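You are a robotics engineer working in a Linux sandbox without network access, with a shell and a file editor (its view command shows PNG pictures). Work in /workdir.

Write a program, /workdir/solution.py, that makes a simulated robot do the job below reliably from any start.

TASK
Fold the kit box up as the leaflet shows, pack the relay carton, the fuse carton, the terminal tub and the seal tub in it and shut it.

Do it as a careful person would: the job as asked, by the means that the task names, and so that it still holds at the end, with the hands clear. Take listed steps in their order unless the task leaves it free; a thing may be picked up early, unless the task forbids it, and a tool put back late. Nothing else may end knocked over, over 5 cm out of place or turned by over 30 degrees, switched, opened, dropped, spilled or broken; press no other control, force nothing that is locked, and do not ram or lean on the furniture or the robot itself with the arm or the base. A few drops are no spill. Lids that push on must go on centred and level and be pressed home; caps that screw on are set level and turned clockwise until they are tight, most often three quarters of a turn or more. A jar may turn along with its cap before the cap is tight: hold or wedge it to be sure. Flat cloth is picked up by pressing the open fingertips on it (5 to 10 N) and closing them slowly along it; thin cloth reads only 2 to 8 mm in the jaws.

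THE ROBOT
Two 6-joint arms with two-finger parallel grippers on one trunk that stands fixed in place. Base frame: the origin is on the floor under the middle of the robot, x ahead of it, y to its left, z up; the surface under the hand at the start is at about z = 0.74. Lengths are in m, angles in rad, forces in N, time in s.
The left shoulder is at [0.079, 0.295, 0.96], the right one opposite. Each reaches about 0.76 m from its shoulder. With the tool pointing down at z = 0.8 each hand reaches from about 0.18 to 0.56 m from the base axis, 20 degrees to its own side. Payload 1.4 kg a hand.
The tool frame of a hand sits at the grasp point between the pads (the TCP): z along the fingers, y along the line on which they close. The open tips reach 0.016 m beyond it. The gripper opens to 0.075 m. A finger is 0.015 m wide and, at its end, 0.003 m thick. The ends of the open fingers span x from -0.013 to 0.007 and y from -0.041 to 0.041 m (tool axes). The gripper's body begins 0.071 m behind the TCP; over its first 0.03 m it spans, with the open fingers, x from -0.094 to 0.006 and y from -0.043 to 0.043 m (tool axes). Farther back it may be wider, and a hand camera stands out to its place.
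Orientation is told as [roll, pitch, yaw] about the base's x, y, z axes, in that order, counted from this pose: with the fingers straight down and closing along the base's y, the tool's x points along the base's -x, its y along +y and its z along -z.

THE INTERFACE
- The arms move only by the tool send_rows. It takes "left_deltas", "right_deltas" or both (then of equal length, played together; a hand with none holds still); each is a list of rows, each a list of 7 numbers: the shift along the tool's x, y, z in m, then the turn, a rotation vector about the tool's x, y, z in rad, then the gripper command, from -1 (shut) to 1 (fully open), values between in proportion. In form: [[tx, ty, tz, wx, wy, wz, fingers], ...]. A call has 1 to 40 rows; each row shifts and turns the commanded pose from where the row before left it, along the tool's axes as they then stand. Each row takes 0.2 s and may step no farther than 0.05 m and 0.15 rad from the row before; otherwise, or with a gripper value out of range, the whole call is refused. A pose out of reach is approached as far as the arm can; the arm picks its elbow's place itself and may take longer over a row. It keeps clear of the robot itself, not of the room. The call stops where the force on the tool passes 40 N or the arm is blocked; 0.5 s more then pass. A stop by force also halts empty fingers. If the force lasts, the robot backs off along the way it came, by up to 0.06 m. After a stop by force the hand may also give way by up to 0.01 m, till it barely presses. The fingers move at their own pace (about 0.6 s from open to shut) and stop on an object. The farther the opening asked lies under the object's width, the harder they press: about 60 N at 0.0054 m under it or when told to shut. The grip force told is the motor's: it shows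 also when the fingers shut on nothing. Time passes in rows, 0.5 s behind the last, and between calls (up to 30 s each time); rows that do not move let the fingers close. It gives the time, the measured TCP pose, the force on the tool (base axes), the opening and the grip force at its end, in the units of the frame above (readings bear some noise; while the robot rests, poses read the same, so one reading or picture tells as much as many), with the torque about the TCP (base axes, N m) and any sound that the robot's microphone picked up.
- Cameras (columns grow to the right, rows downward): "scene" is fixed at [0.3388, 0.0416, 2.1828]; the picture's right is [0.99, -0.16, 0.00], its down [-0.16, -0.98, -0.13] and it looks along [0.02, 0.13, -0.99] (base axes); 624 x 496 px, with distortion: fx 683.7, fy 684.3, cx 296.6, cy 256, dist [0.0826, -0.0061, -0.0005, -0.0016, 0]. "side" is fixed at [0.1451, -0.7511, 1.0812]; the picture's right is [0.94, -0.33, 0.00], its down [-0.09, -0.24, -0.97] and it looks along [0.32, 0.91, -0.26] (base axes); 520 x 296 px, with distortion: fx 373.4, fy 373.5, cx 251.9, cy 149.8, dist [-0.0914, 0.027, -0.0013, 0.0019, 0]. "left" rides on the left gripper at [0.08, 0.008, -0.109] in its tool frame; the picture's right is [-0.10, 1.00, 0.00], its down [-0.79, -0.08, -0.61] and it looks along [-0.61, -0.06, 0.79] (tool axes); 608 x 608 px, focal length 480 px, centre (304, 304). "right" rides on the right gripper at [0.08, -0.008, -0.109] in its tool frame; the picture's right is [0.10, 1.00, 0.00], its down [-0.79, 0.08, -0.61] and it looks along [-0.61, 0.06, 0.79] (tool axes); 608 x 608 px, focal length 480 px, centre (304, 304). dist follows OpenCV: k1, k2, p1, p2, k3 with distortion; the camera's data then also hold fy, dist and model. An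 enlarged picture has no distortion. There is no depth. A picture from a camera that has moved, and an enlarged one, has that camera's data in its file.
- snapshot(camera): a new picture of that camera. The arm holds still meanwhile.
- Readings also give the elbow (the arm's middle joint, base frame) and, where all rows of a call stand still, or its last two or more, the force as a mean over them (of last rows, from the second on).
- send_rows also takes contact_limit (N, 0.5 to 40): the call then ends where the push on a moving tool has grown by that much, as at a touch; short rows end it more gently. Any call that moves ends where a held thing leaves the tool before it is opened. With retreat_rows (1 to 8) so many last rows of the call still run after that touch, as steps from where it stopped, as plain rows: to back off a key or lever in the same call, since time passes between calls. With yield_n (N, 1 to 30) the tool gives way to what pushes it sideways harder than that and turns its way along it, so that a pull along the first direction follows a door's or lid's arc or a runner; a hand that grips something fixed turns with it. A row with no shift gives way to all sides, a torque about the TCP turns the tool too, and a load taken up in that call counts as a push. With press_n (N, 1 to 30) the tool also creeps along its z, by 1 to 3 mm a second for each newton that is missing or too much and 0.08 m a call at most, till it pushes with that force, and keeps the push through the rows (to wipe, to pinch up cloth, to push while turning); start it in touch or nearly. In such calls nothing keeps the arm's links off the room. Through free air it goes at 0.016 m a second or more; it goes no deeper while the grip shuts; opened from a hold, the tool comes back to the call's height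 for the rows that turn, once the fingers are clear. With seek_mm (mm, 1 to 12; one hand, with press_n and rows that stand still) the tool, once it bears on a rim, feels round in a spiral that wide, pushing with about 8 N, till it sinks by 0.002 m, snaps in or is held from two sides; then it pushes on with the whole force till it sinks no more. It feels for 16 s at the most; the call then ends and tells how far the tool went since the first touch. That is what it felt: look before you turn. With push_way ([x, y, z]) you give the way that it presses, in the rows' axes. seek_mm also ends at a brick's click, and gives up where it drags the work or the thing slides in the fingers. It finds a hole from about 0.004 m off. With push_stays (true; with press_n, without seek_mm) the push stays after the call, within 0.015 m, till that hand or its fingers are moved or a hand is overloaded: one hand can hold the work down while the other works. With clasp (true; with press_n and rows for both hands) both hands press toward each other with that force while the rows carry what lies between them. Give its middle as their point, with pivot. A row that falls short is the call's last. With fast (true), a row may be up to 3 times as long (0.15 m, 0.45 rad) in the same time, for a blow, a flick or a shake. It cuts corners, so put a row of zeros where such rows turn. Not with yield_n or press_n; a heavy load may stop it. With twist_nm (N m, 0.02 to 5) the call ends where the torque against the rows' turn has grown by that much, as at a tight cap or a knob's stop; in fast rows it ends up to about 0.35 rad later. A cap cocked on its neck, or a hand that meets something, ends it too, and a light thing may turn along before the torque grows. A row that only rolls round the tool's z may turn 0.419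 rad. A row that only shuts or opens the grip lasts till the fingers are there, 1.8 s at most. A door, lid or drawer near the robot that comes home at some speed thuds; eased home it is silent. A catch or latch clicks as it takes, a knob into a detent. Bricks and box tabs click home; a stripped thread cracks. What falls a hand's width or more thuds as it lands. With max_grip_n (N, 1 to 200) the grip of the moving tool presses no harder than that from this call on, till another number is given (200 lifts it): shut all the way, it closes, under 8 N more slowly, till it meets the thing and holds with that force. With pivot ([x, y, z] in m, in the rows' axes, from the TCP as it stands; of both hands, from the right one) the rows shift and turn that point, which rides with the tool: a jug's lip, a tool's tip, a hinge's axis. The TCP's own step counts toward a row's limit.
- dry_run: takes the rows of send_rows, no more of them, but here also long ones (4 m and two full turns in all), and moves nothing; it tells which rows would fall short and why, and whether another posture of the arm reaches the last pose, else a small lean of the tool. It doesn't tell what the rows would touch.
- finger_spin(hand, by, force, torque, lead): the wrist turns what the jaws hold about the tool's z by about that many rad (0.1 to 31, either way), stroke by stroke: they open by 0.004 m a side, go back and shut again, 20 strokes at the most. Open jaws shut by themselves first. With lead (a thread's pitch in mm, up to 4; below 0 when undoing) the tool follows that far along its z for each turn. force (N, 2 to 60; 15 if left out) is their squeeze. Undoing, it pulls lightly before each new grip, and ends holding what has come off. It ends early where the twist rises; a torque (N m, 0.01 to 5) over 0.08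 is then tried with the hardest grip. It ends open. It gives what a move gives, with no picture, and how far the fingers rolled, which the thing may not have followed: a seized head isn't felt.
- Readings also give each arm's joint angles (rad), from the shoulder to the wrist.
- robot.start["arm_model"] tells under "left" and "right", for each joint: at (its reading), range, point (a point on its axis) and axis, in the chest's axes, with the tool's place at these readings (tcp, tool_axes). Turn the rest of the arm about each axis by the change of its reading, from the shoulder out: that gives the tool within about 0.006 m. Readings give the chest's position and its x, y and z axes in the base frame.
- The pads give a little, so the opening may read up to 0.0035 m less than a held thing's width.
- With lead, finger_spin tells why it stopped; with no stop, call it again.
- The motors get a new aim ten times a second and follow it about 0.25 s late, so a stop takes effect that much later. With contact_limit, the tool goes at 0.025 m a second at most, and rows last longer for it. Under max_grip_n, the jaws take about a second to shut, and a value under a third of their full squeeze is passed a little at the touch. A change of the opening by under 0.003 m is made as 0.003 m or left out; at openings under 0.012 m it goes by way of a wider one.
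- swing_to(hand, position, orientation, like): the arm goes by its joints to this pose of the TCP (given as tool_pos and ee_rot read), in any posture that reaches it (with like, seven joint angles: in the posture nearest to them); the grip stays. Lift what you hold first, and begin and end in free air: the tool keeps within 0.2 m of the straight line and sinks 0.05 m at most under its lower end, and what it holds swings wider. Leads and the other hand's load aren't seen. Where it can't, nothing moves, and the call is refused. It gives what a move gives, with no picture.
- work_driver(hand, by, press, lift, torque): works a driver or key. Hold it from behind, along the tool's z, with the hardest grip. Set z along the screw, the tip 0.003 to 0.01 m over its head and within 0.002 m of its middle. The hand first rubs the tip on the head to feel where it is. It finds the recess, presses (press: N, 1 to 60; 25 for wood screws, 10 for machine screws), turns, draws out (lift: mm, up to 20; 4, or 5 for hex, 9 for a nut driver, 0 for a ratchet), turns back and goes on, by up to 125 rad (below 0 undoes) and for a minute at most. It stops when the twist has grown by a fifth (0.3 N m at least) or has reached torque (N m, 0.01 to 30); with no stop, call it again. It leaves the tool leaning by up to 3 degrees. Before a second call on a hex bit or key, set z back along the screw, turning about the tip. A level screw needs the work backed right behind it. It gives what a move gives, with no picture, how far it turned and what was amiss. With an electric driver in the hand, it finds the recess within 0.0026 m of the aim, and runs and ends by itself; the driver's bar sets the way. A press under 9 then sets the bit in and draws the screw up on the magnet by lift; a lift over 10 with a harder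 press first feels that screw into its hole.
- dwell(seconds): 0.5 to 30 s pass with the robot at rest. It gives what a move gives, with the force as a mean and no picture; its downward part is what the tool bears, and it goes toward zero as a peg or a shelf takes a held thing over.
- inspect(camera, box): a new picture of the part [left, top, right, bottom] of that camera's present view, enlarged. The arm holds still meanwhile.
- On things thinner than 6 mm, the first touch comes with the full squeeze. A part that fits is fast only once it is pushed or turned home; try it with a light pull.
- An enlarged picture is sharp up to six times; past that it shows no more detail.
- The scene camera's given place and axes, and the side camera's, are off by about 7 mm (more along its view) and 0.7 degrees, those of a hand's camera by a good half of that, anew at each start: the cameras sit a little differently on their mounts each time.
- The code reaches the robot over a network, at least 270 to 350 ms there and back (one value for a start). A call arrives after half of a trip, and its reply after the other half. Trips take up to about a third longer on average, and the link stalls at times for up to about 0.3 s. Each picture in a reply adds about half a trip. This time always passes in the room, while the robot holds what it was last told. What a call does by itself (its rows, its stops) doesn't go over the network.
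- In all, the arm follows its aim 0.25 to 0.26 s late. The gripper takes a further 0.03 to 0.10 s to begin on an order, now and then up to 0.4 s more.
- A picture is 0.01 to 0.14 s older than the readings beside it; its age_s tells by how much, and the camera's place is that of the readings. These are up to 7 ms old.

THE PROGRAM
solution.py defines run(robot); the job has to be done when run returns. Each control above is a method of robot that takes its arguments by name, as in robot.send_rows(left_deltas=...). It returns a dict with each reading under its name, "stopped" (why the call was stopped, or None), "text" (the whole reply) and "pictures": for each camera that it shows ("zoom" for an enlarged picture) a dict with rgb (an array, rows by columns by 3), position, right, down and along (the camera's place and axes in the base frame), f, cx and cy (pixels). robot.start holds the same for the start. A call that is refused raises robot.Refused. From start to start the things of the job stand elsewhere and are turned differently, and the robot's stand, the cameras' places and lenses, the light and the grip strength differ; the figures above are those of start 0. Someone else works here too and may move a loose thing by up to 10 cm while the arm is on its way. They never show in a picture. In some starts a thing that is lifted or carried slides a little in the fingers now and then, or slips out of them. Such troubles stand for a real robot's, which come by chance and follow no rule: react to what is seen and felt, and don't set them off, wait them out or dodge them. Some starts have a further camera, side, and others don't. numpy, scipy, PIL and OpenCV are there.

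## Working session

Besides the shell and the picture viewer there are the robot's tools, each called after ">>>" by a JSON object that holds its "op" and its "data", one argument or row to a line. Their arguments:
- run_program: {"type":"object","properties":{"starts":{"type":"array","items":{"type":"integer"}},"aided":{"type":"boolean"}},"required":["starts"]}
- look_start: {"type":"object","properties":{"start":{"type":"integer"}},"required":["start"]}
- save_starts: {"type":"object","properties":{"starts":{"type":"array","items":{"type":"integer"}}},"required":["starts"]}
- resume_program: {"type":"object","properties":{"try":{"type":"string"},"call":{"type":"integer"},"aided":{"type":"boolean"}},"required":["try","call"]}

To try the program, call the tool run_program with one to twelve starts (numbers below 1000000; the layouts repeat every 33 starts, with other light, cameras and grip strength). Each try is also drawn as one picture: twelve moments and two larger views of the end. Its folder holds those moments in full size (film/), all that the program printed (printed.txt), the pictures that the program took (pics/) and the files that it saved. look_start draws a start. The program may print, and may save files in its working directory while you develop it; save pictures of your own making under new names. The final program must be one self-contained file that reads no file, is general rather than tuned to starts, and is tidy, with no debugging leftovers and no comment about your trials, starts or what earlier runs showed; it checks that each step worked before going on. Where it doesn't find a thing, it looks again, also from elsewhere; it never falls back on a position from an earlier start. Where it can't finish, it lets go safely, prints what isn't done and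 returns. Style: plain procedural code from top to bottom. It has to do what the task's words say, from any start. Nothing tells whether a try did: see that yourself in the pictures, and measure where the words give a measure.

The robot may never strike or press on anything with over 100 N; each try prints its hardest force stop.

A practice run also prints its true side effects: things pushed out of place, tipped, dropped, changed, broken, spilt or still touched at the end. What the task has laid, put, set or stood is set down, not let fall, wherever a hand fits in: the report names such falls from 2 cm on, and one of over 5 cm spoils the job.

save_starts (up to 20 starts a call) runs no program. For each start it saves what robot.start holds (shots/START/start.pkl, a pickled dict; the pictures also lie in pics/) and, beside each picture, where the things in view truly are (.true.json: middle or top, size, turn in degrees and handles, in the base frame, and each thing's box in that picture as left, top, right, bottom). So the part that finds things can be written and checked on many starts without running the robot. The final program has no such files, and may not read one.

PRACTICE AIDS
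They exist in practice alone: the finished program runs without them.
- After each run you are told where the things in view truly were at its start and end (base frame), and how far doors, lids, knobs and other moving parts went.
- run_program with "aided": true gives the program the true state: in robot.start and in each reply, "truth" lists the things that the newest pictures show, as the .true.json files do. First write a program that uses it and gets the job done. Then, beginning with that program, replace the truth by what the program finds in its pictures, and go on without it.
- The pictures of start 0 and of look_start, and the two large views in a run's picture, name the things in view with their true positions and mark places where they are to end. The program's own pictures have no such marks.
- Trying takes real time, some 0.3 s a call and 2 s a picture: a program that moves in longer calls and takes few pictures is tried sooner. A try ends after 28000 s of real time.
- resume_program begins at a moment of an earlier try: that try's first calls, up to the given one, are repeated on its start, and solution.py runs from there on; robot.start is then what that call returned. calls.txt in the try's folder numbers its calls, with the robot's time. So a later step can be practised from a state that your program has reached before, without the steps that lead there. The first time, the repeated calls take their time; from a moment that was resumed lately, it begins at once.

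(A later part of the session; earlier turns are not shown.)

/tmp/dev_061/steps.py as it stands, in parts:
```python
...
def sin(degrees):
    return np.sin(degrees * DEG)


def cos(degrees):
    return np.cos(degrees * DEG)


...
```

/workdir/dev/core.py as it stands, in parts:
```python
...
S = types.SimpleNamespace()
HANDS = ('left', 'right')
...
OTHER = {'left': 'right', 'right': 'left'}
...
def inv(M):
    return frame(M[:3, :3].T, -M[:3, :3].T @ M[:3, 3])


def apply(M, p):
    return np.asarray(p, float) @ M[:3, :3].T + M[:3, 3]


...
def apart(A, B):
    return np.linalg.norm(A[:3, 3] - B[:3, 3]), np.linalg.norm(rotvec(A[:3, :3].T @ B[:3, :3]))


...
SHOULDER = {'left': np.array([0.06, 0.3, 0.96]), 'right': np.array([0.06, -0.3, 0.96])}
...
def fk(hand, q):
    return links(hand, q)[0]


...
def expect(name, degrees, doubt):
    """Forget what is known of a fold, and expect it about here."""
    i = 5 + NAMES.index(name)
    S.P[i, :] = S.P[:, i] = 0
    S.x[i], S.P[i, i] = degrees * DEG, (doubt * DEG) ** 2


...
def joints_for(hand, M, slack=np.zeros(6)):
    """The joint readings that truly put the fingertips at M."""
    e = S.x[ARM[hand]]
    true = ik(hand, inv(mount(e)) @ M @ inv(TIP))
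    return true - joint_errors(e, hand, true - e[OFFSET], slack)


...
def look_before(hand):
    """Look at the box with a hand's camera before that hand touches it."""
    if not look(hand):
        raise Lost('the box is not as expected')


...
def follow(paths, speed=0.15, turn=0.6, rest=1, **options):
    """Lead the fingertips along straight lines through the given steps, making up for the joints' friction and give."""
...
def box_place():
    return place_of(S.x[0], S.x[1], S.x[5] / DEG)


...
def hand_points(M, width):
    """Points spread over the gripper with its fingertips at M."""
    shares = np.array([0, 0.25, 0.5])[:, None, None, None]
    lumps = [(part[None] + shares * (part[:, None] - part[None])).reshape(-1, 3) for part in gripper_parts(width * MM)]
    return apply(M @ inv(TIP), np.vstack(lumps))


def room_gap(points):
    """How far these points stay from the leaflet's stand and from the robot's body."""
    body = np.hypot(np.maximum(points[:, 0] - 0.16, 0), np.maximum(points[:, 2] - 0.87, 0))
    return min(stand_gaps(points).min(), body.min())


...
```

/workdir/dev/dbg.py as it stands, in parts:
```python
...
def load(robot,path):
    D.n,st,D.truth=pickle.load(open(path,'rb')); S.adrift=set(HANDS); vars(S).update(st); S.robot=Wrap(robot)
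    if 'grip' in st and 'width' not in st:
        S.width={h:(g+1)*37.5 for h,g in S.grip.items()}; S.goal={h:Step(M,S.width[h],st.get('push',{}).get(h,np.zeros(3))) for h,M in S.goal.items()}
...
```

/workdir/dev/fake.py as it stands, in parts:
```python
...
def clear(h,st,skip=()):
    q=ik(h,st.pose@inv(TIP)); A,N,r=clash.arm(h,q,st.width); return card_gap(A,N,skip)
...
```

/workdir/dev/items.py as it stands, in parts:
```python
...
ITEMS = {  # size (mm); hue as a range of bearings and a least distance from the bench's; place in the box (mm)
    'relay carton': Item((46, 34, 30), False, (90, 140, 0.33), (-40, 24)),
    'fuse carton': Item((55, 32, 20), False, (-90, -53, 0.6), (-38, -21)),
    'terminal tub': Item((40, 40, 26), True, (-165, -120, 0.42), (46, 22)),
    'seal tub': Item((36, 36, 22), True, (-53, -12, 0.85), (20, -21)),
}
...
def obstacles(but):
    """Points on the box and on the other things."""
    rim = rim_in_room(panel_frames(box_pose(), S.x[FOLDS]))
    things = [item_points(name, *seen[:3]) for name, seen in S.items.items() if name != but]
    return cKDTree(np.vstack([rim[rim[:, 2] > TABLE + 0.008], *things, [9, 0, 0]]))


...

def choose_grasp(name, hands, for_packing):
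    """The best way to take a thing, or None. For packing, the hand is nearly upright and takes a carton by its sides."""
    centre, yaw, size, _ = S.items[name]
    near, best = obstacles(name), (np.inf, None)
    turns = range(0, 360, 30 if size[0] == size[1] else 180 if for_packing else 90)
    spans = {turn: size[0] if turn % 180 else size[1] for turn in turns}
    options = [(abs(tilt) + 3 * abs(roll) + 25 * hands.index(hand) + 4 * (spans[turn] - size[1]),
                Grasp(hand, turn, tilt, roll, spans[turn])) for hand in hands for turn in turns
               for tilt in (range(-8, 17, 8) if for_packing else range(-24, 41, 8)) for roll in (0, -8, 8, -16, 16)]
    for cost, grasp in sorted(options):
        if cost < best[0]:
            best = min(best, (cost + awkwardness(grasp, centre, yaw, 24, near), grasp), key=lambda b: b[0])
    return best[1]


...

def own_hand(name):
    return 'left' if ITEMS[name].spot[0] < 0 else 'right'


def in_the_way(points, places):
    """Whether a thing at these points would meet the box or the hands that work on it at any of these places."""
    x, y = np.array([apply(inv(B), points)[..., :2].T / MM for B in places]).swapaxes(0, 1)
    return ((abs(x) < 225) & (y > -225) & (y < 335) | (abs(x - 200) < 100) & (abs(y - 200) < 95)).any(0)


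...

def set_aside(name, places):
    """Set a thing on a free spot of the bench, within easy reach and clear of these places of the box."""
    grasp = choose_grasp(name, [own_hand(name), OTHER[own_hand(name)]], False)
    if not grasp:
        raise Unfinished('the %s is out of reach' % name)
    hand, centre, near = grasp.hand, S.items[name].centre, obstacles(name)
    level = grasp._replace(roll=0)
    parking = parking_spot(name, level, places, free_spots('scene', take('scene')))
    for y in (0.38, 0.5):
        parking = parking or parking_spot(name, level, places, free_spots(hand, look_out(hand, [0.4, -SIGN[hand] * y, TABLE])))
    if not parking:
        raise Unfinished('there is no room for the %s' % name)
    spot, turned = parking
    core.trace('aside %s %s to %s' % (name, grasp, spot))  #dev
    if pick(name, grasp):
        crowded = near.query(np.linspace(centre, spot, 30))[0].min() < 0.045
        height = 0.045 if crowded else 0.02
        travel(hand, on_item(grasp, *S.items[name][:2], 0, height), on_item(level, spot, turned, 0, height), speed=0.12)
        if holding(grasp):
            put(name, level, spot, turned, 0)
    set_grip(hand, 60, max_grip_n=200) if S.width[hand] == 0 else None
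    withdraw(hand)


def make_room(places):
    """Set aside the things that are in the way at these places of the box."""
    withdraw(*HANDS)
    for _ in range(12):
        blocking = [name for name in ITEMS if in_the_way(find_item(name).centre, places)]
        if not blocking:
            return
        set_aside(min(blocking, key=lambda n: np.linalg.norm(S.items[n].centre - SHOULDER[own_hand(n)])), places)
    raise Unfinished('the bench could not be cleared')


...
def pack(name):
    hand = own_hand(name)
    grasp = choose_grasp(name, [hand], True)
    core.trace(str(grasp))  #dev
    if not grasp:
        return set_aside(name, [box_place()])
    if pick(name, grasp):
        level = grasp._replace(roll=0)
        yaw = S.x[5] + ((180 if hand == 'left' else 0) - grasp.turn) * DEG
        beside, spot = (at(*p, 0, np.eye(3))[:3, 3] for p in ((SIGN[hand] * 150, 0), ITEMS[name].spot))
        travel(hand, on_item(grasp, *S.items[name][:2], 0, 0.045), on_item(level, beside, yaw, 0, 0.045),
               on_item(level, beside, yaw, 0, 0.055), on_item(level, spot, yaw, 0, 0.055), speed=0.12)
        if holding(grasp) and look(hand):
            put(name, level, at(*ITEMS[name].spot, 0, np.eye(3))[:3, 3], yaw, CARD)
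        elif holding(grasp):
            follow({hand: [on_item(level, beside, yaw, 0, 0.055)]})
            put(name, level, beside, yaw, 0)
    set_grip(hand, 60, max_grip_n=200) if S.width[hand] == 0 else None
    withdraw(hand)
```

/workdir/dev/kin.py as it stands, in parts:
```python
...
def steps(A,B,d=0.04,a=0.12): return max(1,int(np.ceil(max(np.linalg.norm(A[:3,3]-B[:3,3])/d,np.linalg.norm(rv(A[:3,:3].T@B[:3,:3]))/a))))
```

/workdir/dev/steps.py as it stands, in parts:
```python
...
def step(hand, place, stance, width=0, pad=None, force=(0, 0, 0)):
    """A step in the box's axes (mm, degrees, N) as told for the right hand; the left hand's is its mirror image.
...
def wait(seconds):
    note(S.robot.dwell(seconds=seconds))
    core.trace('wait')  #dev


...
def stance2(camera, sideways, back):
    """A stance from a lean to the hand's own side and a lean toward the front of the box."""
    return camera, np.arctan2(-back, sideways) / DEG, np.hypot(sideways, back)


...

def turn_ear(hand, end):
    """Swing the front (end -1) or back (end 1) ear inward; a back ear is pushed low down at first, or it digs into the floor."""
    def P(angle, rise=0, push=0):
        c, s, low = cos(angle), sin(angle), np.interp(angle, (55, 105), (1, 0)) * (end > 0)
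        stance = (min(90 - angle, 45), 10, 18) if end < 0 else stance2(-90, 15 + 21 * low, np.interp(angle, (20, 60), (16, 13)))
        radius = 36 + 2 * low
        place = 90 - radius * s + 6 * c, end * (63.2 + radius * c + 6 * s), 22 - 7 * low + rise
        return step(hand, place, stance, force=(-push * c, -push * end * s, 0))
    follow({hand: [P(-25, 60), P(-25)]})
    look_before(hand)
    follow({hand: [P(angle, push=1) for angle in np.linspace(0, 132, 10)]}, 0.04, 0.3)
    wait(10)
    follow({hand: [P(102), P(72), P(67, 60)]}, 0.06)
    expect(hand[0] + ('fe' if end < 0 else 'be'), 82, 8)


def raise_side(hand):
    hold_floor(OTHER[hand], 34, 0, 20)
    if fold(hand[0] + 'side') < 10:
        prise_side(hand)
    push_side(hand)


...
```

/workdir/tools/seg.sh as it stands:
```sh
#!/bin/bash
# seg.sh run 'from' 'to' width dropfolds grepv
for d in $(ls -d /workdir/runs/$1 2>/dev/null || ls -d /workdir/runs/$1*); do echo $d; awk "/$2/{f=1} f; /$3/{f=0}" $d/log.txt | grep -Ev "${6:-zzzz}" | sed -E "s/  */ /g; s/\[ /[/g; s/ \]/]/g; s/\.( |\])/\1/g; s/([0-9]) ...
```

```bash
cd /workdir; python - <<'EOF'
s=open('dev/steps.py').read()
old=s[s.index('def turn_ear(hand, end'):s.index('def raise_side')]
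new='''def turn_ear(hand, end):
    """Swing the front (end -1) or back (end 1) ear inward; a back ear is pushed low down at first, or it digs into the floor."""
    def P(angle, rise=0, push=0):
        c, s, low = cos(angle), sin(angle), np.interp(angle, (55, 105), (1, 0)) * (end > 0)
        stance = (min(90 - angle, 45), 10, 18) if end < 0 else stance2(-90, 17 + 10 * low, np.interp(angle, (20, 90), (18, 15)))
        radius = 36 + 2 * low
        place = 90 - radius * s + 6 * c, end * (63.2 + radius * c + 6 * s), 22 - 7 * low + rise
        return step(hand, place, stance, 46 * (end > 0), 0, (-push * c, -push * end * s, 0))
    follow({hand: [P(-25, 60), P(-25)]})
    look_before(hand)
    follow({hand: [P(angle, push=1) for angle in np.linspace(0, 132, 10)]}, 0.04, 0.3)
    wait(10)
    follow({hand: [P(102), P(72), P(67, 50)]}, 0.06)
    expect(hand[0] + ('fe' if end < 0 else 'be'), 82, 8)


'''
s=s.replace(old,new)
open('dev/steps.py','w').write(s)
EOF
cat > /tmp/t1.py <<'EOF'
import sys,pickle,glob; sys.path.insert(0,'/workdir/dev')
import steps
from steps import *
np.set_printoptions(precision=2,suppress=True,linewidth=200)
L=[]
def f(paths,*a,**k):
    for h,p in paths.items(): L.extend(p)
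steps.follow=f; steps.look_before=steps.wait=lambda *a:0
for p in sorted(glob.glob('/workdir/runs/07[016]*/ck_make_ready.pkl')):
  st=pickle.load(open(p,'rb'))[1]; vars(S).update(st); L.clear()
  turn_ear('left',1)
  q=min(joints_for('left',s.pose)[2] for s in L); g=min(1000*room_gap(hand_points(s.pose,s.width)) for s in L)
  if q<-0.6 or g<25: print(p[14:26],S.x[[0,1,5]],'%.2f %.0f'%(q,g))
EOF
python /tmp/t1.py
```

```text
070_start15/ [ 0.38 -0.12 -1.77] -0.59 24
070_start16/ [ 0.4  -0.06 -1.7 ] -0.60 72
070_start4/c [ 0.38 -0.13 -1.8 ] -0.69 23
071_start35/ [ 0.44 -0.03 -1.61] -0.61 114
071_start60/ [ 0.38 -0.13 -1.82] -0.73 69
071_start63/ [ 0.38 -0.13 -1.79] -0.64 27
071_start7/c [ 0.44 -0.03 -1.59] -0.35 20
076_start52/ [ 0.44 -0.03 -1.64] -0.52 9
076_start54/ [ 0.37 -0.15 -1.84] -0.70 27
076_start55/ [ 0.38 -0.13 -1.79] -0.82 42
076_start56/ [ 0.44 -0.02 -1.63] -0.60 75
076_start57/ [ 0.45 -0.03 -1.62] -0.81 68
076_start93/ [ 0.38 -0.13 -1.8 ] -0.79 66
```

>>> {"op": "resume_program", "data": {
  "try": "076_start57",
  "call": 154,
  "aided": true
}}

```text
start 57: the program ran to its end; ended at 503 s after 42 calls; force stops 0; side effects: none; picture: runs/082_start57/film.png
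truly, at the start (base frame, m): kit box middle [0.393, 0.037, 0.741], turned -81.0 degrees; relay carton middle [0.569, 0.239, 0.755], turned -139.0 degrees; kit box inside top [0.395, 0.038, 0.743], turned -81.0 degrees; fuse carton middle [0.562, 0.323, 0.75], turned -135.0 degrees; terminal tub middle [0.363, -0.221, 0.753], turned -41.0 degrees; seal tub middle [0.435, -0.215, 0.751], turned 36.0 degrees; kit box right front ear middle [0.321, -0.084, 0.741], turned to -0.0 degrees (shut 90.0, open 0.0); kit box right side middle [0.411, -0.069, 0.741], turned to 0.0 degrees (shut 90.0, open 0.0); kit box front wall middle [0.306, 0.023, 0.741], turned to -0.0 degrees (shut 90.0, open 0.0); kit box wall top middle [0.281, 0.019, 0.741], turned to -0.0 degrees (shut 90.0, open 0.0); kit box inner wall middle [0.257, 0.015, 0.741], turned to -0.0 degrees (shut 90.0, open 0.0); kit box right back ear middle [0.497, -0.055, 0.741], turned to 0.0 degrees (shut 90.0, open 0.0); kit box back wall middle [0.48, 0.052, 0.741], turned to -0.0 degrees (shut 90.0, open 0.0); kit box left front ear middle [0.286, 0.129, 0.741], turned to -0.0 degrees (shut 90.0, open 0.0); kit box left side middle [0.375, 0.144, 0.741], turned to 0.0 degrees (shut 90.0, open 0.0); kit box right lid wing middle [0.58, -0.031, 0.741], turned to 0.0 degrees (shut 90.0, open 0.0)
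truly, at the end (base frame, m): kit box middle [0.446, -0.025, 0.742], turned -93.0 degrees; relay carton middle [0.411, 0.346, 0.755], turned -172.0 degrees; kit box inside top [0.448, -0.025, 0.743], turned -93.0 degrees; fuse carton middle [0.562, 0.323, 0.75], turned -135.0 degrees; terminal tub middle [0.415, -0.3, 0.753], turned -54.0 degrees; seal tub middle [0.45, -0.37, 0.751], turned 115.0 degrees; kit box left side middle [0.45, 0.063, 0.763], turned to 86.3 degrees (shut 90.0, open 0.0); kit box left front ear middle [0.383, 0.039, 0.765], turned to 83.5 degrees (shut 90.0, open 0.0); kit box left back ear middle [0.512, 0.036, 0.764], turned to 90.1 degrees (shut 90.0, open 0.0); kit box right side middle [0.442, -0.113, 0.763], turned to 84.7 degrees (shut 90.0, open 0.0); kit box right back ear middle [0.506, -0.092, 0.765], turned to 91.4 degrees (shut 90.0, open 0.0); kit box right front ear middle [0.378, -0.083, 0.765], turned to 85.8 degrees (shut 90.0, open 0.0); kit box front wall middle [0.358, -0.021, 0.742], turned to 0.0 degrees (shut 90.0, open 0.0); kit box back wall middle [0.534, -0.029, 0.742], turned to 0.0 degrees (shut 90.0, open 0.0); kit box wall top middle [0.333, -0.02, 0.742], turned to -0.0 degrees (shut 90.0, open 0.0); kit box inner wall middle [0.309, -0.019, 0.742], turned to -0.0 degrees (shut 90.0, open 0.0)
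truly, parts that move: kit box right front ear turns from 90 (shut) to 0 (open) degrees: -0 at the start, -9.7 to 143.9 on the way, 85.8 at the end; kit box right side turns from 90 (shut) to 0 (open) degrees: 0 at the start, 0 to 87.9 on the way, 84.7 at the end; kit box front wall turns from 90 (shut) to 0 (open) degrees: -0 at the start, -0 to -0 on the way, 0 at the end; kit box wall top turns from 90 (shut) to 0 (open) degrees: -0 at the start, -0 to -0 on the way, -0 at the end; kit box inner wall turns from 90 (shut) to 0 (open) degrees: -0 at the start, -0 to -0 on the way, -0 at the end; kit box right back ear turns from 90 (shut) to 0 (open) degrees: 0 at the start, -9.6 to 155.6 on the way, 91.4 at the end; kit box back wall turns from 90 (shut) to 0 (open) degrees: -0 at the start, -0 to -0 on the way, 0 at the end; kit box left front ear turns from 90 (shut) to 0 (open) degrees: -0 at the start, -13.5 to 140.4 on the way, 83.5 at the end
 | rside=85 lside=86 rfe=86 lfe=84 rbe=91 lbe=90 (446 -25 742 y-93 t0)
```

>>> {"op": "resume_program", "data": {
  "try": "076_start56",
  "call": 193,
  "aided": true
}}

```text
start 56: the program ran to its end; ended at 587 s after 42 calls; force stops 0; side effects: none; picture: runs/083_start56/film.png
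truly, at the start (base frame, m): kit box middle [0.423, 0.029, 0.741], turned -113.0 degrees; relay carton middle [0.249, 0.201, 0.755], turned -45.0 degrees; kit box inside top [0.424, 0.029, 0.743], turned -113.0 degrees; fuse carton middle [0.412, 0.371, 0.75], turned 13.0 degrees; terminal tub middle [0.438, -0.219, 0.753], turned 116.0 degrees; seal tub middle [0.313, -0.192, 0.751], turned 69.0 degrees; kit box left front ear middle [0.381, 0.164, 0.741], turned to -0.0 degrees (shut 90.0, open 0.0); kit box right front ear middle [0.298, -0.035, 0.741], turned to -0.0 degrees (shut 90.0, open 0.0); kit box right side middle [0.381, -0.07, 0.741], turned to 0.0 degrees (shut 90.0, open 0.0); kit box left side middle [0.465, 0.129, 0.741], turned to 0.0 degrees (shut 90.0, open 0.0); kit box wall top middle [0.319, 0.073, 0.741], turned to -0.0 degrees (shut 90.0, open 0.0); kit box front wall middle [0.341, 0.064, 0.741], turned to -0.0 degrees (shut 90.0, open 0.0); kit box inner wall middle [0.296, 0.083, 0.741], turned to 0.0 degrees (shut 90.0, open 0.0); kit box right back ear middle [0.462, -0.104, 0.741], turned to 0.0 degrees (shut 90.0, open 0.0); kit box left back ear middle [0.545, 0.095, 0.741], turned to 0.0 degrees (shut 90.0, open 0.0); kit box back wall middle [0.504, -0.005, 0.741], turned to -0.0 degrees (shut 90.0, open 0.0)
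truly, at the end (base frame, m): kit box middle [0.45, -0.025, 0.742], turned -93.0 degrees; relay carton middle [0.374, 0.453, 0.755], turned 27.0 degrees; kit box inside top [0.452, -0.025, 0.743], turned -93.0 degrees; fuse carton middle [0.412, 0.371, 0.75], turned 13.0 degrees; terminal tub middle [0.378, -0.446, 0.753], turned -178.0 degrees; seal tub middle [0.419, -0.358, 0.751], turned 123.0 degrees; kit box left side middle [0.455, 0.064, 0.763], turned to 80.9 degrees (shut 90.0, open 0.0); kit box left front ear middle [0.389, 0.042, 0.767], turned to 86.4 degrees (shut 90.0, open 0.0); kit box left back ear middle [0.516, 0.037, 0.766], turned to 93.1 degrees (shut 90.0, open 0.0); kit box right side middle [0.445, -0.113, 0.763], turned to 86.2 degrees (shut 90.0, open 0.0); kit box right back ear middle [0.509, -0.093, 0.764], turned to 90.7 degrees (shut 90.0, open 0.0); kit box right front ear middle [0.381, -0.082, 0.765], turned to 85.4 degrees (shut 90.0, open 0.0); kit box front wall middle [0.362, -0.02, 0.741], turned to -0.0 degrees (shut 90.0, open 0.0); kit box back wall middle [0.538, -0.031, 0.742], turned to 0.0 degrees (shut 90.0, open 0.0); kit box wall top middle [0.337, -0.018, 0.741], turned to 0.0 degrees (shut 90.0, open 0.0); kit box inner wall middle [0.313, -0.017, 0.742], turned to 0.0 degrees (shut 90.0, open 0.0)
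truly, parts that move: kit box left front ear turns from 90 (shut) to 0 (open) degrees: -0 at the start, -6.6 to 144.7 on the way, 86.4 at the end; kit box right front ear turns from 90 (shut) to 0 (open) degrees: -0 at the start, -11.1 to 143.1 on the way, 85.4 at the end; kit box right side turns from 90 (shut) to 0 (open) degrees: 0 at the start, 0 to 90 on the way, 86.2 at the end; kit box left side turns from 90 (shut) to 0 (open) degrees: 0 at the start, 0 to 85.6 on the way, 80.9 at the end; kit box wall top turns from 90 (shut) to 0 (open) degrees: -0 at the start, -0 to -0 on the way, 0 at the end; kit box front wall turns from 90 (shut) to 0 (open) degrees: -0 at the start, -0 to -0 on the way, -0 at the end; kit box inner wall turns from 90 (shut) to 0 (open) degrees: 0 at the start, 0 to 0 on the way, 0 at the end; kit box right back ear turns from 90 (shut) to 0 (open) degrees: 0 at the start, -11.1 to 154.2 on the way, 90.7 at the end
 | rside=86 lside=81 rfe=85 lfe=86 rbe=91 lbe=93 (450 -25 742 y-93 t0)
```

```bash
cd /workdir; for r in 082 083; do tools/seg.sh $r 'look scene' 'zzzzz' 200 'front|top|inner|back|lid|rwing|lwing|flap' 'lift_hand|travel|hold_floor|look' | sed 's/([-0-9 yt]*)$//' | head -70; done; tools/seg.sh 076_start55 'STAGE fold_lid' 'zzzzz' 200 'front|top|inner|back|lid|rwing|lwing|flap|rside|lside|rfe|lfe|rbe|lbe' | grep -E "ITEM|aside|Grasp|None" | head -40
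```

```text
/workdir/runs/082_start57
[159] turn_ear L[-89 90 25] e[1 -2 -0] F[0 0 1] w46 | rside=86 lside=88 rfe=-10 rbe=-10 lbe=-14 
[161] turn_ear L[-41 50 31] e[-3 7 2] F[2 6 0] w46 | rside=86 lside=90 rfe=-10 rbe=-10 lbe=154 
[162] wait | rside=86 lside=89 rfe=-10 rbe=-10 lbe=152 (446 -24 741 y-92 t0) t376 real 43
[163] turn_ear L[-35 78 70] e[1 -3 -6] F[1 -1 -1] w46 | rside=86 lside=87 rfe=-10 rbe=-10 lbe=90 
[164] turn_ear L[-110 -99 21] e[-0 -6 -0] F[0 1 2] w0 | rside=86 lside=87 rfe=-10 lfe=-14 rbe=-10 lbe=90 
[166] turn_ear L[-58 -48 23] e[1 -4 1] F[-1 -5 1] w0 | rside=86 lside=88 rfe=-10 lfe=138 rbe=-10 lbe=90 
[167] wait | rside=86 lside=88 rfe=-10 lfe=140 rbe=-10 lbe=90 (446 -24 741 y-92 t0) t405 real 95
[168] turn_ear L[-59 -83 68] e[-0 -0 -3] F[0 -1 -1] w0 | rside=86 lside=86 rfe=-10 lfe=84 rbe=-10 lbe=90 
[172] turn_ears R[70 0 98] e[0 0 -1] F[-2 3 -1] w75 | rside=86 lside=86 rfe=-10 lfe=84 rbe=-10 lbe=90 
[182] turn_ear R[89 94 24] e[-1 1 -0] F[0 1 2] w46 | rside=86 lside=86 lfe=84 rbe=-10 lbe=90 
[184] turn_ear R[41 49 29] e[4 6 0] F[-2 6 0] w46 | rside=87 lside=86 lfe=84 rbe=156 lbe=90 
[185] wait | rside=85 lside=86 lfe=84 rbe=154 lbe=90 (446 -24 741 y-93 t0) t457 real 175
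[186] turn_ear R[37 82 71] e[0 -0 -5] F[-1 -1 -2] w46 | rside=83 lside=86 lfe=84 rbe=92 lbe=90 
[187] turn_ear R[110 -92 20] e[-0 0 -1] F[-1 0 2] w0 | rside=83 lside=86 rfe=-7 lfe=84 rbe=92 lbe=90 
[189] turn_ear R[62 -48 23] e[3 -5 1] F[1 -4 2] w0 | rside=88 lside=86 rfe=142 lfe=84 rbe=92 lbe=90 
[190] wait | rside=88 lside=86 rfe=144 lfe=84 rbe=91 lbe=90 (446 -25 741 y-93 t0) t486 real 229
[191] turn_ear R[59 -81 72] e[0 1 0] F[-1 0 -2] w0 | rside=85 lside=86 rfe=86 lfe=84 rbe=91 lbe=90 
[195] turn_ears L[-70 -1 97] e[-0 -1 -2] F[3 5 0] w75 | rside=85 lside=86 rfe=86 lfe=84 rbe=91 lbe=90 
/workdir/runs/083_start56
[198] turn_ear L[-94 91 24] e[-3 -1 -0] F[0 5 1] w46 | rside=86 lside=85 rfe=-11 rbe=-11 lbe=-7 
[200] turn_ear L[-44 50 29] e[-6 7 1] F[1 5 0] w46 | rside=86 lside=86 rfe=-11 lfe=-7 rbe=-11 lbe=159 
[201] wait | rside=86 lside=84 rfe=-11 lfe=-7 rbe=-11 lbe=157 (450 -25 741 y-93 t0) t462 real 41
[202] turn_ear L[-37 82 69] e[-0 0 -6] F[0 0 -2] w46 | rside=86 lside=82 rfe=-11 rbe=-11 lbe=93 
[203] turn_ear L[-112 -95 20] e[-2 -2 -1] F[0 2 2] w0 | rside=86 lside=82 rfe=-11 lfe=-7 rbe=-11 lbe=93 
[205] turn_ear L[-62 -46 23] e[-3 -2 1] F[-1 -5 2] w0 | rside=86 lside=84 rfe=-11 lfe=143 rbe=-11 lbe=93 
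[206] wait | rside=86 lside=84 rfe=-11 lfe=145 rbe=-11 lbe=93 (450 -25 741 y-93 t0) t490 real 90
[207] turn_ear L[-60 -82 69] e[-1 0 -3] F[0 0 -2] w0 | rside=86 lside=81 rfe=-11 lfe=86 rbe=-11 lbe=93 
[211] turn_ears R[70 -2 97] e[0 -2 -2] F[-4 6 0] w75 | rside=86 lside=81 rfe=-11 lfe=86 rbe=-11 lbe=93 
[221] turn_ear R[90 91 25] e[-0 -1 0] F[0 0 1] w46 | rside=86 lside=81 lfe=86 rbe=-11 lbe=93 
[223] turn_ear R[40 48 29] e[3 5 0] F[-2 5 0] w46 | rside=87 lside=81 lfe=86 rbe=154 lbe=93 
[224] wait | rside=85 lside=81 lfe=86 rbe=154 lbe=93 (450 -25 741 y-94 t0) t541 real 164
[225] turn_ear R[36 80 71] e[0 -1 -4] F[0 1 -2] w46 | rside=84 lside=81 lfe=86 rbe=91 lbe=93 
[226] turn_ear R[113 -94 22] e[2 -0 0] F[0 1 1] w0 | rside=84 lside=81 rfe=-11 lfe=86 rbe=91 lbe=93 
[228] turn_ear R[59 -49 23] e[0 -5 1] F[1 -5 2] w0 | rside=90 lside=81 rfe=141 lfe=86 rbe=91 lbe=93 
[229] wait | rside=90 lside=81 rfe=143 lfe=86 rbe=91 lbe=93 (450 -25 741 y-93 t0) t570 real 211
[230] turn_ear R[59 -82 70] e[0 0 -1] F[1 -2 -3] w0 | rside=86 lside=81 rfe=85 lfe=86 rbe=91 lbe=93 
[234] turn_ears L[-72 -2 97] e[-2 -2 -2] F[1 2 0] w75 | rside=86 lside=81 rfe=85 lfe=86 rbe=91 lbe=93 
[438] ITEM relay carton [388 205 756] y-15 (46, 34, 30) m0 true ([0.398, 0.201, 0.755], -17.0, 0)
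[439] ITEM fuse carton [385 -404 751] y-19 (55, 32, 20) m0 true ([0.39, -0.412, 0.75], 161.0, 0)
[440] ITEM terminal tub [246 -410 754] y-13 (40, 40, 26) m1 true ([0.25, -0.416, 0.753], 47.0, 0)
[441] ITEM seal tub [350 -473 752] y5 (36, 36, 22) m0 true ([0.354, -0.48, 0.751], -83.0, 0)
[441] Grasp(hand='left', turn=180, tilt=0, roll=0, span=34) | (353 -59 742 y-93 t0) t1067 real 1635
[443] ITEM relay carton None true ([0.346, 0.274, 0.755], -18.0, 0)
[446] ITEM relay carton [335 278 756] y163 (46, 34, 30) m0 true ([0.346, 0.274, 0.755], -18.0, 0)
[447] ITEM fuse carton [385 -404 751] y-19 (55, 32, 20) m0 true ([0.39, -0.412, 0.75], 161.0, 0)
[448] ITEM terminal tub [246 -410 754] y6 (40, 40, 26) m1 true ([0.25, -0.416, 0.753], 47.0, 0)
[449] ITEM seal tub [350 -473 752] y4 (36, 36, 22) m0 true ([0.354, -0.48, 0.751], -83.0, 0)
[449] Grasp(hand='left', turn=0, tilt=0, roll=0, span=34) | (353 -59 742 y-93 t0) t1077 real 1648
[451] ITEM relay carton [335 282 756] y162 (46, 34, 30) m0 true ([0.346, 0.274, 0.755], -18.0, 0)
[463] ITEM relay carton [367 -17 756] y88 (46, 34, 30) m0 true ([0.375, -0.025, 0.758], -93.0, 0)
[464] ITEM fuse carton [385 -404 751] y-19 (55, 32, 20) m0 true ([0.39, -0.412, 0.75], 161.0, 0)
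[465] ITEM terminal tub [246 -410 754] y-4 (40, 40, 26) m1 true ([0.25, -0.416, 0.753], 47.0, 0)
[466] ITEM seal tub [350 -472 752] y5 (36, 36, 22) m0 true ([0.354, -0.48, 0.751], -83.0, 0)
[466] None | (353 -59 741 y-93 t0) t1108 real 1688
[467] aside fuse carton Grasp(hand='right', turn=180, tilt=0, roll=0, span=32) to [0 -0 0] | (353 -59 741 y-93 t0) t1108 real 1689
[469] ITEM fuse carton [384 -406 751] y162 (55, 32, 20) m0 true ([0.39, -0.412, 0.75], 161.0, 0)
[480] ITEM relay carton [367 -17 756] y88 (46, 34, 30) m1 true ([0.375, -0.025, 0.758], -93.0, 0)
[481] ITEM fuse carton [409 -333 751] y-5 (55, 32, 20) m0 true ([0.415, -0.341, 0.75], 174.0, 0)
[482] ITEM terminal tub [246 -410 754] y-12 (40, 40, 26) m1 true ([0.25, -0.416, 0.753], 47.0, 0)
[483] ITEM seal tub [350 -472 752] y3 (36, 36, 22) m0 true ([0.354, -0.48, 0.751], -83.0, 0)
[483] None | (353 -59 741 y-93 t0) t1136 real 1721
[484] aside fuse carton Grasp(hand='right', turn=180, tilt=0, roll=0, span=32) to [0 -0 0] | (353 -59 741 y-93 t0) t1136 real 1723
[486] ITEM fuse carton [409 -335 751] y-6 (55, 32, 20) m0 true ([0.415, -0.341, 0.75], 174.0, 0)
[497] ITEM relay carton [367 -17 756] y88 (46, 34, 30) m1 true ([0.375, -0.025, 0.758], -93.0, 0)
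[498] ITEM fuse carton [390 -387 751] y165 (55, 32, 20) m0 true ([0.395, -0.395, 0.75], 164.0, 0)
[499] ITEM terminal tub [246 -410 754] y-21 (40, 40, 26) m1 true ([0.25, -0.416, 0.753], 47.0, 0)
[500] ITEM seal tub [350 -472 752] y1 (36, 36, 22) m0 true ([0.354, -0.48, 0.751], -83.0, 0)
[500] None | (353 -59 741 y-93 t0) t1164 real 1758
[501] aside fuse carton Grasp(hand='right', turn=0, tilt=0, roll=0, span=32) to [0 -0 0] | (353 -59 741 y-93 t0) t1164 real 1759
[503] ITEM fuse carton [389 -390 751] y-15 (55, 32, 20) m0 true ([0.395, -0.395, 0.75], 164.0, 0)
[514] ITEM relay carton [367 -17 756] y88 (46, 34, 30) m1 true ([0.375, -0.025, 0.758], -93.0, 0)
[515] ITEM fuse carton [407 -314 751] y-3 (55, 32, 20) m0 true ([0.414, -0.322, 0.75], 177.0, 0)
[516] ITEM terminal tub [246 -410 754] y-2 (40, 40, 26) m1 true ([0.25, -0.416, 0.753], 47.0, 0)
[517] ITEM seal tub [350 -472 752] y0 (36, 36, 22) m0 true ([0.354, -0.48, 0.751], -83.0, 0)
[517] None | (353 -59 741 y-93 t0) t1193 real 1790
[518] aside fuse carton Grasp(hand='right', turn=180, tilt=0, roll=0, span=32) to [0 -0 0] | (353 -59 741 y-93 t0) t1193 real 1791
[520] ITEM fuse carton [407 -315 751] y-2 (55, 32, 20) m0 true ([0.414, -0.322, 0.75], 177.0, 0)
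```

```bash
cd /workdir; tools/seg.sh 076_start55 'STAGE look_round' 'STAGE make_ready' 200 'front|top|inner|back|lid|rwing|lwing|flap|rside|lside|rfe|lfe|rbe|lbe' | grep -E "ITEM fuse|aside|carry [0-9]" | head -12
python - <<'EOF'
s=open('dev/items.py').read()
s=s.replace('''               for tilt in (range(-8, 17, 8) if for_packing else range(-24, 41, 8)) for roll in (0, -8, 8, -16, 16)]''','''               for tilt in tilts(hand) for roll in (0, -8, 8, -16, 16)]''')
s=s.replace('''    centre, yaw, size, _ = S.items[name]
    near, best = obstacles(name), (np.inf, None)
''','''    def tilts(hand):
        return range(-8 if hand == own_hand(name) else 8, 17, 8) if for_packing else range(-24, 41, 8)
    centre, yaw, size, _ = S.items[name]
    near, best = obstacles(name), (np.inf, None)
''')
old=s[s.index('def own_hand'):s.index('def in_the_way')]
s=s.replace(old,'')
s=s.replace('def choose_grasp','''def own_hand(name):
    """The hand on that side of the box where a thing is to lie."""
    return 'left' if ITEMS[name].spot[0] < 0 else 'right'


def choose_grasp''')
s=s.replace('def set_aside(name, places):','def set_aside(name, hands, places):').replace("choose_grasp(name, [own_hand(name), OTHER[own_hand(name)]], False)","choose_grasp(name, hands, False)")
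s=s.replace('''        set_aside(min(blocking, key=lambda n: np.linalg.norm(S.items[n].centre - SHOULDER[own_hand(n)])), places)
''','''        name = min(blocking, key=lambda n: np.linalg.norm(S.items[n].centre - SHOULDER[own_hand(n)]))
        set_aside(name, [own_hand(name), OTHER[own_hand(name)]], places)
''')
s=s.replace('''    hand = own_hand(name)
    grasp = choose_grasp(name, [hand], True)''','''    """Set a thing in the box with the hand on its side; if it lies awkwardly for that, only bring it nearer."""
    hand = 'left' if apply(inv(box_place()), S.items[name].centre)[0] < 0 else 'right'
    grasp = choose_grasp(name, [hand], True)''')
s=s.replace("return set_aside(name, [box_place()])","return set_aside(name, [hand], [box_place()])")
open('dev/items.py','w').write(s)
EOF
cp /tmp/solution_dev.py solution.py; grep CHECKPOINT runs/076_start55/log.txt
```

```text
[31] ITEM fuse carton [223 51 751] y79 (55, 32, 20) m2 true ([0.232, 0.05, 0.75], -104.0, 0)
[34] aside fuse carton Grasp(hand='right', turn=180, tilt=0, roll=-16, span=32) to [0 -0 0] | (318 -168 741 y-92 t0) t52 real 77
[36] ITEM fuse carton [222 57 751] y76 (55, 32, 20) m1 true ([0.232, 0.05, 0.75], -104.0, 0)
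[49] ITEM fuse carton [385 -406 751] y-19 (55, 32, 20) m0 true ([0.39, -0.412, 0.75], 161.0, 0)
[52] aside relay carton Grasp(hand='left', turn=0, tilt=0, roll=0, span=34) to [0 0 0] | (318 -168 741 y-92 t0) t87 real 116
[65] ITEM fuse carton [385 -406 751] y-19 (55, 32, 20) m0 true ([0.39, -0.412, 0.75], 161.0, 0)
[68] aside seal tub Grasp(hand='right', turn=90, tilt=0, roll=0, span=36) to [0 -0 0] | (318 -168 741 y-92 t0) t114 real 153
[82] ITEM fuse carton [385 -406 751] y-19 (55, 32, 20) m0 true ([0.39, -0.412, 0.75], 161.0, 0)
[85] carry 6 of 6 [((-129.3, 45), 180, 270, 14), ((129.3, 45), 0, -90, 0)] | (318 -168 741 y-92 t0) t147 real 190
[102] ITEM fuse carton [387 -408 751] y-19 (55, 32, 20) m0 true ([0.39, -0.412, 0.75], 161.0, 0)
[105] carry 6 of 6 [((-129.3, 45), 180, 270, 14), ((129.3, 45), 0, -90, 0)] | (320 -135 742 y-93 t0) t183 real 233
[122] ITEM fuse carton [387 -408 751] y-19 (55, 32, 20) m0 true ([0.39, -0.412, 0.75], 161.0, 0)
[29] CHECKPOINT look_round call 29 clock 52.4 real 70
[163] CHECKPOINT make_ready call 163 clock 305.9 real 365
[261] CHECKPOINT fold_sides call 261 clock 637.1 real 850
[333] CHECKPOINT close_front call 333 clock 790.1 real 1079
[369] CHECKPOINT stand_lid call 369 clock 875.3 real 1209
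[434] CHECKPOINT fold_lid call 434 clock 1058.8 real 1622
```

```bash
cd /workdir; tools/seg.sh 076_start53 'STAGE look_round' 'STAGE make_ready' 190 'front|top|inner|back|lid|rwing|lwing|flap|rside|lside|rfe|lfe|rbe|lbe' 'ITEM|travel|release|look|pick|put|settle L[^R]*$|aside|wait' | grep -v "TEXT" | head -90
```

```text
/workdir/runs/076_start53
[67] settle R[200 241 1] e[0 -0 -2] F[-3 2 -2] w64 | (426 176 741 y-131 t0)
[90] settle R[95 300 2] e[-0 1 -1] F[1 -2 0] w60 | (426 176 741 y-131 t0)
[109] carry 13 of 13 [((-129.3, 45), 180, 270, 14), ((129.3, 45), 0, -90, 0)] | (426 176 741 y-131 t0) t188 real 225
[114] carry_blank L[-119 41 5] e[-0 -3 0] F[-4 2 8] w36 R[124 43 3] e[5 -2 -0] F[5 2 8] w36 | (426 176 741 y-131 t0)
[115] carry_blank L[-92 40 6] e[19 -3 1] F[-7 3 4] w36 R[62 51 19] e[-48 6 15] F[4 0 0] w36 | (415 162 742 y-130 t0)
[116] carry_blank L[-57 33 15] e[54 -10 0] F[-4 4 -2] w36 R[48 52 43] e[-62 7 30] F[-1 0 -2] w36 | (397 140 742 y-130 t0)
[117] carry_blank L[-63 44 27] e[47 -0 12] F[1 4 -1] w36 R[66 48 23] e[-45 3 10] F[0 -3 0] w36 | (397 140 742 y-130 t0)
[118] settle L[-111 42 13] e[0 -2 -1] F[0 -1 1] w36 R[111 45 13] e[-0 0 0] F[1 -5 1] w36 | (397 140 742 y-130 t0)
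[119] carry_blank L[-110 55 10] e[11 10 3] F[2 5 -1] w36 R[117 46 3] e[-4 1 -2] F[-2 6 -1] w36 | (392 146 742 y-129 t0)
[120] carry_blank L[-122 42 45] e[0 -2 -4] F[2 -1 -2] w36 R[123 44 44] e[-0 -0 -4] F[0 0 -2] w36 | (388 148 742 y-129 t0)
[156] carry 12 of 12 [((-129.3, 45), 180, 270, 0), ((129.3, 45), 0, -90, 0)] | (388 148 742 y-129 t0) t284 real 338
[161] carry_blank L[-120 45 4] e[-1 0 1] F[-2 4 6] w36 R[124 44 4] e[5 -0 0] F[3 0 7] w36 | (388 148 742 y-129 t0)
[162] carry_blank L[-112 44 5] e[-0 -0 1] F[-11 3 2] w37 R[106 47 6] e[-4 2 2] F[14 1 4] w36 | (391 151 742 y-129 t0)
[163] STOPPED stopped in row 4 (right hand): the arm was blocked (hand on something outside); the commanded pose is now the measured one
[182] carry 12 of 12 [((-129.3, 45), 180, 270, 0), ((129.3, 45), 0, -90, 0)] | (389 149 742 y-129 t0) t330 real 387
[187] carry_blank L[-120 45 4] e[-1 0 1] F[-4 4 8] w36 R[126 43 4] e[7 -1 0] F[3 1 8] w36 | (389 149 742 y-129 t0)
[188] carry_blank L[-85 46 6] e[26 1 3] F[-7 4 2] w36 R[65 50 23] e[-46 5 20] F[3 0 2] w36 | (375 127 742 y-128 t0)
[189] carry_blank L[-61 36 19] e[50 -8 6] F[1 -2 -2] w36 R[48 52 43] e[-63 7 29] F[0 1 -2] w36 | (366 116 742 y-128 t0)
[190] carry_blank L[-66 43 19] e[45 -1 5] F[1 3 0] w36 R[66 48 23] e[-45 3 10] F[1 -5 0] w36 | (366 116 742 y-128 t0)
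[192] settle L[-111 45 14] e[0 0 1] F[1 2 2] w36 R[111 42 12] e[-0 -2 -1] F[-1 0 0] w36 | (366 116 742 y-128 t0)
[193] carry_blank L[-106 48 9] e[15 3 4] F[3 5 0] w36 R[121 44 3] e[0 -0 -1] F[-2 3 -1] w36 | (365 119 742 y-127 t0)
[194] carry_blank L[-122 41 43] e[0 -3 -5] F[1 0 -2] w36 R[124 43 46] e[0 -1 -2] F[1 -3 -1] w36 | (365 119 742 y-127 t0)
[212] settle R[303 279 3] e[-0 -0 -0] F[0 0 1] w64 | (365 119 742 y-127 t0)
[231] carry 11 of 11 [((-129.3, 45), 180, 270, 0), ((129.3, 45), 0, -90, 0)] | (365 119 742 y-127 t0) t431 real 493
[236] carry_blank L[-120 44 4] e[-1 -0 0] F[-2 2 6] w36 R[127 44 4] e[8 -0 0] F[5 0 6] w36 | (365 119 742 y-127 t0)
[237] carry_blank L[-107 44 5] e[3 -0 1] F[-11 3 2] w37 R[110 47 7] e[-1 2 4] F[14 1 6] w36 | (365 118 742 y-127 t0)
[238] carry_blank L[-65 36 16] e[46 -8 2] F[0 -1 -1] w36 R[45 58 47] e[-66 13 34] F[-2 1 -1] w36 | (352 103 742 y-126 t0)
[239] carry_blank L[-63 51 25] e[48 6 12] F[-3 -9 0] w36 R[66 49 24] e[-45 4 11] F[2 -6 1] w36 | (352 103 742 y-126 t0)
[240] settle L[-109 46 14] e[2 1 0] F[1 1 2] w36 R[110 44 12] e[-0 -0 -0] F[1 -5 1] w36 | (352 103 742 y-126 t0)
[241] carry_blank L[-110 49 9] e[10 4 3] F[3 5 0] w36 R[120 47 3] e[-1 2 -1] F[-2 3 -1] w36 | (352 106 742 y-126 t0)
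[242] carry_blank L[-123 41 45] e[0 -3 -3] F[0 0 -2] w36 R[122 44 46] e[-0 -0 -1] F[-1 -1 -1] w36 | (352 106 742 y-126 t0)
[258] carry 11 of 11 [((-129.3, 45), 180, 270, 0), ((129.3, 45), 0, -90, 0)] | (352 106 742 y-126 t0) t488 real 555
[263] carry_blank L[-117 44 4] e[0 -0 0] F[0 1 8] w36 R[125 43 3] e[7 -1 0] F[4 -1 9] w36 | (352 106 742 y-126 t0)
[264] carry_blank L[-111 43 5] e[0 -1 1] F[-9 1 2] w37 R[107 48 5] e[-4 3 2] F[9 0 5] w36 | (354 108 742 y-126 t0)
[265] STOPPED stopped in row 4 (right hand): the arm was blocked (hand on something outside); the commanded pose is now the measured one
[287] carry 11 of 11 [((-129.3, 45), 180, 270, 0), ((129.3, 45), 0, -90, 0)] | (354 107 742 y-126 t0) t542 real 611
[292] carry_blank L[-120 44 4] e[-1 -0 0] F[-2 0 8] w36 R[125 44 3] e[6 -0 -0] F[4 0 8] w36 | (354 107 742 y-126 t0)
[293] carry_blank L[-96 44 6] e[14 -0 2] F[-7 3 3] w36 R[122 46 4] e[11 1 0] F[12 2 10] w36 | (347 96 742 y-126 t0)
[294] STOPPED stopped in row 4 (right hand): the arm was blocked (hand on something outside); the commanded pose is now the measured one
[316] carry 11 of 11 [((-129.3, 45), 180, 270, 0), ((129.3, 45), 0, -90, 0)] | (353 103 742 y-127 t0) t596 real 668
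[321] carry_blank L[-120 45 4] e[-1 0 0] F[-3 1 8] w36 R[127 43 3] e[8 -1 0] F[4 0 8] w36 | (353 103 742 y-127 t0)
[322] carry_blank L[-108 44 5] e[2 -0 1] F[-10 3 3] w36 R[109 48 5] e[-2 3 1] F[12 0 7] w36 | (354 103 742 y-126 t0)
[323] STOPPED stopped in row 4 (right hand): the arm was blocked (hand on something outside); the commanded pose is now the measured one
[345] carry 11 of 11 [((-129.3, 45), 180, 270, 0), ((129.3, 45), 0, -90, 0)] | (353 103 742 y-126 t0) t649 real 723
[350] carry_blank L[-120 44 3] e[-1 -1 0] F[0 -1 7] w36 R[126 41 3] e[7 -3 -0] F[4 0 8] w36 | (353 103 742 y-126 t0)
[351] STOPPED stopped in row 4 (right hand): the force on the tool passed its limit at 40 N (the readings are from after the stop); the commanded pose is now the measured one
[373] carry 11 of 11 [((-129.3, 45), 180, 270, 0), ((129.3, 45), 0, -90, 0)] | (355 104 742 y-126 t0) t701 real 779
[378] carry_blank L[-118 44 4] e[-0 -0 0] F[0 1 7] w36 R[127 44 3] e[8 -0 -0] F[4 1 7] w36 | (355 104 742 y-126 t0)
[379] carry_blank L[-73 42 7] e[37 -3 4] F[-2 2 2] w36 R[60 57 21] e[-51 12 18] F[4 0 1] w36 | (334 71 742 y-125 t0)
[380] carry_blank L[-65 32 14] e[45 -12 1] F[0 0 -2] w36 R[46 56 43] e[-65 11 29] F[0 1 -1] w36 | (331 66 742 y-125 t0)
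[381] carry_blank L[-65 48 26] e[46 3 12] F[-3 -5 1] w36 R[65 48 25] e[-46 3 12] F[1 -5 0] w36 | (331 66 742 y-125 t0)
[382] settle L[-108 43 13] e[3 -1 0] F[-1 -5 1] w36 R[113 47 14] e[2 2 1] F[0 -1 0] w36 | (331 66 742 y-125 t0)
[383] carry_blank L[-116 46 5] e[5 1 0] F[1 2 -1] w36 R[120 46 3] e[-1 1 -1] F[-2 7 -2] w36 | (328 69 742 y-123 t0)
[384] carry_blank L[-124 43 45] e[-1 -1 -3] F[2 5 -2] w36 R[124 42 48] e[1 -2 -0] F[-1 -1 -1] w36 | (327 69 742 y-122 t0)
[400] carry 11 of 11 [((-129.3, 45), 180, 270, 0), ((129.3, 45), 0, -90, 0)] | (327 69 742 y-122 t0) t760 real 841
[405] carry_blank L[-119 43 4] e[-0 -1 1] F[-2 3 8] w36 R[125 43 3] e[6 -2 0] F[4 -2 7] w36 | (327 69 742 y-122 t0)
[406] carry_blank L[-105 42 5] e[5 -2 2] F[-9 3 3] w36 R[112 47 5] e[1 2 2] F[11 0 4] w36 | (326 66 742 y-122 t0)
[407] carry_blank L[-105 42 8] e[6 -2 -4] F[-7 0 -3] w36 R[112 46 12] e[0 1 -0] F[9 0 -2] w37 | (325 68 746 y-122 t1)
[408] carry_blank L[-109 46 12] e[2 1 -0] F[-9 -6 0] w36 R[110 45 12] e[-1 0 -1] F[9 -8 1] w37 | (438 -35 748 y-93 t1)
[408] settle L[-109 46 12] e[2 1 -0] F[-9 -6 0] w36 R[110 45 12] e[-1 0 -1] F[9 -8 1] w37 | (438 -35 748 y-93 t1)
[409] carry_blank L[-116 45 5] e[5 0 0] F[2 3 1] w36 R[118 43 3] e[-3 -1 -1] F[-2 4 -1] w36 | (436 -35 742 y-93 t0)
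[410] carry_blank L[-124 44 43] e[-1 -1 -5] F[1 0 -2] w36 R[121 42 45] e[-2 -2 -3] F[-1 0 -2] w36 | (436 -35 742 y-93 t0)
[439] lift_hand L[-325 -253 178] e[-1 -1 -1] F[2 -2 -2] w75 | (436 -35 742 y-93 t0)
[441] lift_hand R[297 -223 179] e[2 -1 -0] F[1 0 0] w75 | (436 -35 742 y-93 t0)
[442] STAGE make_ready | (436 -35 742 y-93 t0)
```

```bash
cd /workdir; cat > /tmp/t2.py <<'EOF'
import sys,pickle,glob,re,numpy as np
sys.path.insert(0,'/workdir/dev')
from core import *
R=[]
for p in glob.glob('/workdir/runs/07[0-6]*/lag.pkl'):
    f=open(p,'rb'); L=[]
    while 1:
        try: L.append(pickle.load(f))
        except EOFError: break
    log={}
    for l in open(p.replace('lag.pkl','log.txt')):
        m=re.match(r'\[(\d+)\] (\w+)(.*)',l)
        if m: log.setdefault(int(m.group(1)),[]).append(m.group(2)+(m.group(3)[:75] if m.group(2)=='STOPPED' else ''))
    prev=None
    for n,aim,q,rep in L:
        for h in HANDS:
            d=apart(aim[h],fk(h,q[h]))
            tag=' '.join(log.get(n,[]))
            if 'blocked' in tag and prev: d=apart(aim[h],fk(h,prev[h]))
            R.append((d[0],d[1],p[14:25],n,h,tag))
        prev=q
R.sort(reverse=True)
for r in [r for r in R if 'STOPPED' not in r[5] and 'TEXT' not in r[5]][:25]: print('%.0f %.2f'%(r[0]*1000,r[1]),*r[2:])
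print()
for r in R:
    if 'blocked' in r[5] and r[4]+' hand' in r[5]: print('%.0f %.2f'%(r[0]*1000,r[1]),*r[2:])
EOF
python /tmp/t2.py
```

```text
153 0.42 076_start54 307 left work
146 0.41 076_start54 298 left work
139 0.38 076_start54 306 left work
138 0.43 076_start54 372 left hold_floor
138 0.44 076_start54 376 left raise_lid
138 0.44 076_start54 374 left raise_lid
138 0.44 076_start54 373 left raise_lid
138 0.44 076_start54 375 left wait
135 0.42 076_start55 346 left hold_floor
135 0.42 076_start55 350 left raise_lid
135 0.42 076_start55 349 left wait
135 0.41 076_start55 347 left raise_lid
135 0.41 076_start55 348 left raise_lid
134 0.41 076_start93 318 left hold_floor
134 0.41 076_start93 322 left raise_lid
134 0.41 076_start93 321 left wait
134 0.41 076_start93 320 left raise_lid
134 0.41 076_start93 319 left raise_lid
134 0.37 076_start54 297 left work
131 0.35 076_start54 305 left work
131 0.41 071_start60 398 left raise_lid
131 0.41 071_start60 397 left wait
131 0.41 071_start60 396 left raise_lid
131 0.41 071_start60 394 left hold_floor
131 0.41 071_start60 395 left raise_lid

120 0.41 074_start1/ 184 left STOPPED stopped in row 1 (left hand): the arm was blocked (hand on something outsi RESULT
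106 0.33 070_start1/ 192 left STOPPED stopped in row 4 (left hand): the arm was blocked (hand on something outsi LOST
105 0.34 070_start1/ 212 left STOPPED stopped in row 4 (left hand): the arm was blocked (hand on something outsi LOST
105 0.34 070_start1/ 172 left STOPPED stopped in row 4 (left hand): the arm was blocked (hand on something outsi LOST
104 0.32 074_start1/ 175 left STOPPED stopped in row 4 (left hand): the arm was blocked (hand on something outsi RESULT
102 0.35 074_start1/ 154 left STOPPED stopped in row 1 (left hand): the arm was blocked (hand on something outsi RESULT
101 0.33 071_start1/ 196 left STOPPED stopped in row 2 (left hand): the arm was blocked (hand on something outsi LOST
101 0.33 071_start1/ 176 left STOPPED stopped in row 2 (left hand): the arm was blocked (hand on something outsi LOST
100 0.33 071_start1/ 216 left STOPPED stopped in row 2 (left hand): the arm was blocked (hand on something outsi LOST
100 0.32 074_start1/ 206 left STOPPED stopped in row 10 (left hand): the arm was blocked (hand on something outs RESULT
95 0.31 076_start53 294 right STOPPED stopped in row 4 (right hand): the arm was blocked (hand on something outs
89 0.30 073_start1/ 228 left STOPPED stopped in row 1 (left hand): the arm was blocked (hand on something outsi LOST
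88 0.30 073_start1/ 205 left STOPPED stopped in row 1 (left hand): the arm was blocked (hand on something outsi LOST
88 0.29 071_start7/ 156 left STOPPED stopped in row 4 (left hand): the arm was blocked (hand on something outsi
85 0.29 073_start1/ 182 left STOPPED stopped in row 1 (left hand): the arm was blocked (hand on something outsi LOST
84 0.26 076_start53 323 right STOPPED stopped in row 4 (right hand): the arm was blocked (hand on something outs
83 0.24 076_start53 163 right STOPPED stopped in row 4 (right hand): the arm was blocked (hand on something outs
82 0.27 076_start53 265 right STOPPED stopped in row 4 (right hand): the arm was blocked (hand on something outs
71 0.24 074_start1/ 166 left STOPPED stopped in row 1 (left hand): the arm was blocked (hand on something outsi RESULT
63 0.82 071_start7/ 114 right STOPPED stopped in row 36 (right hand): the arm was blocked (hand on something out
```

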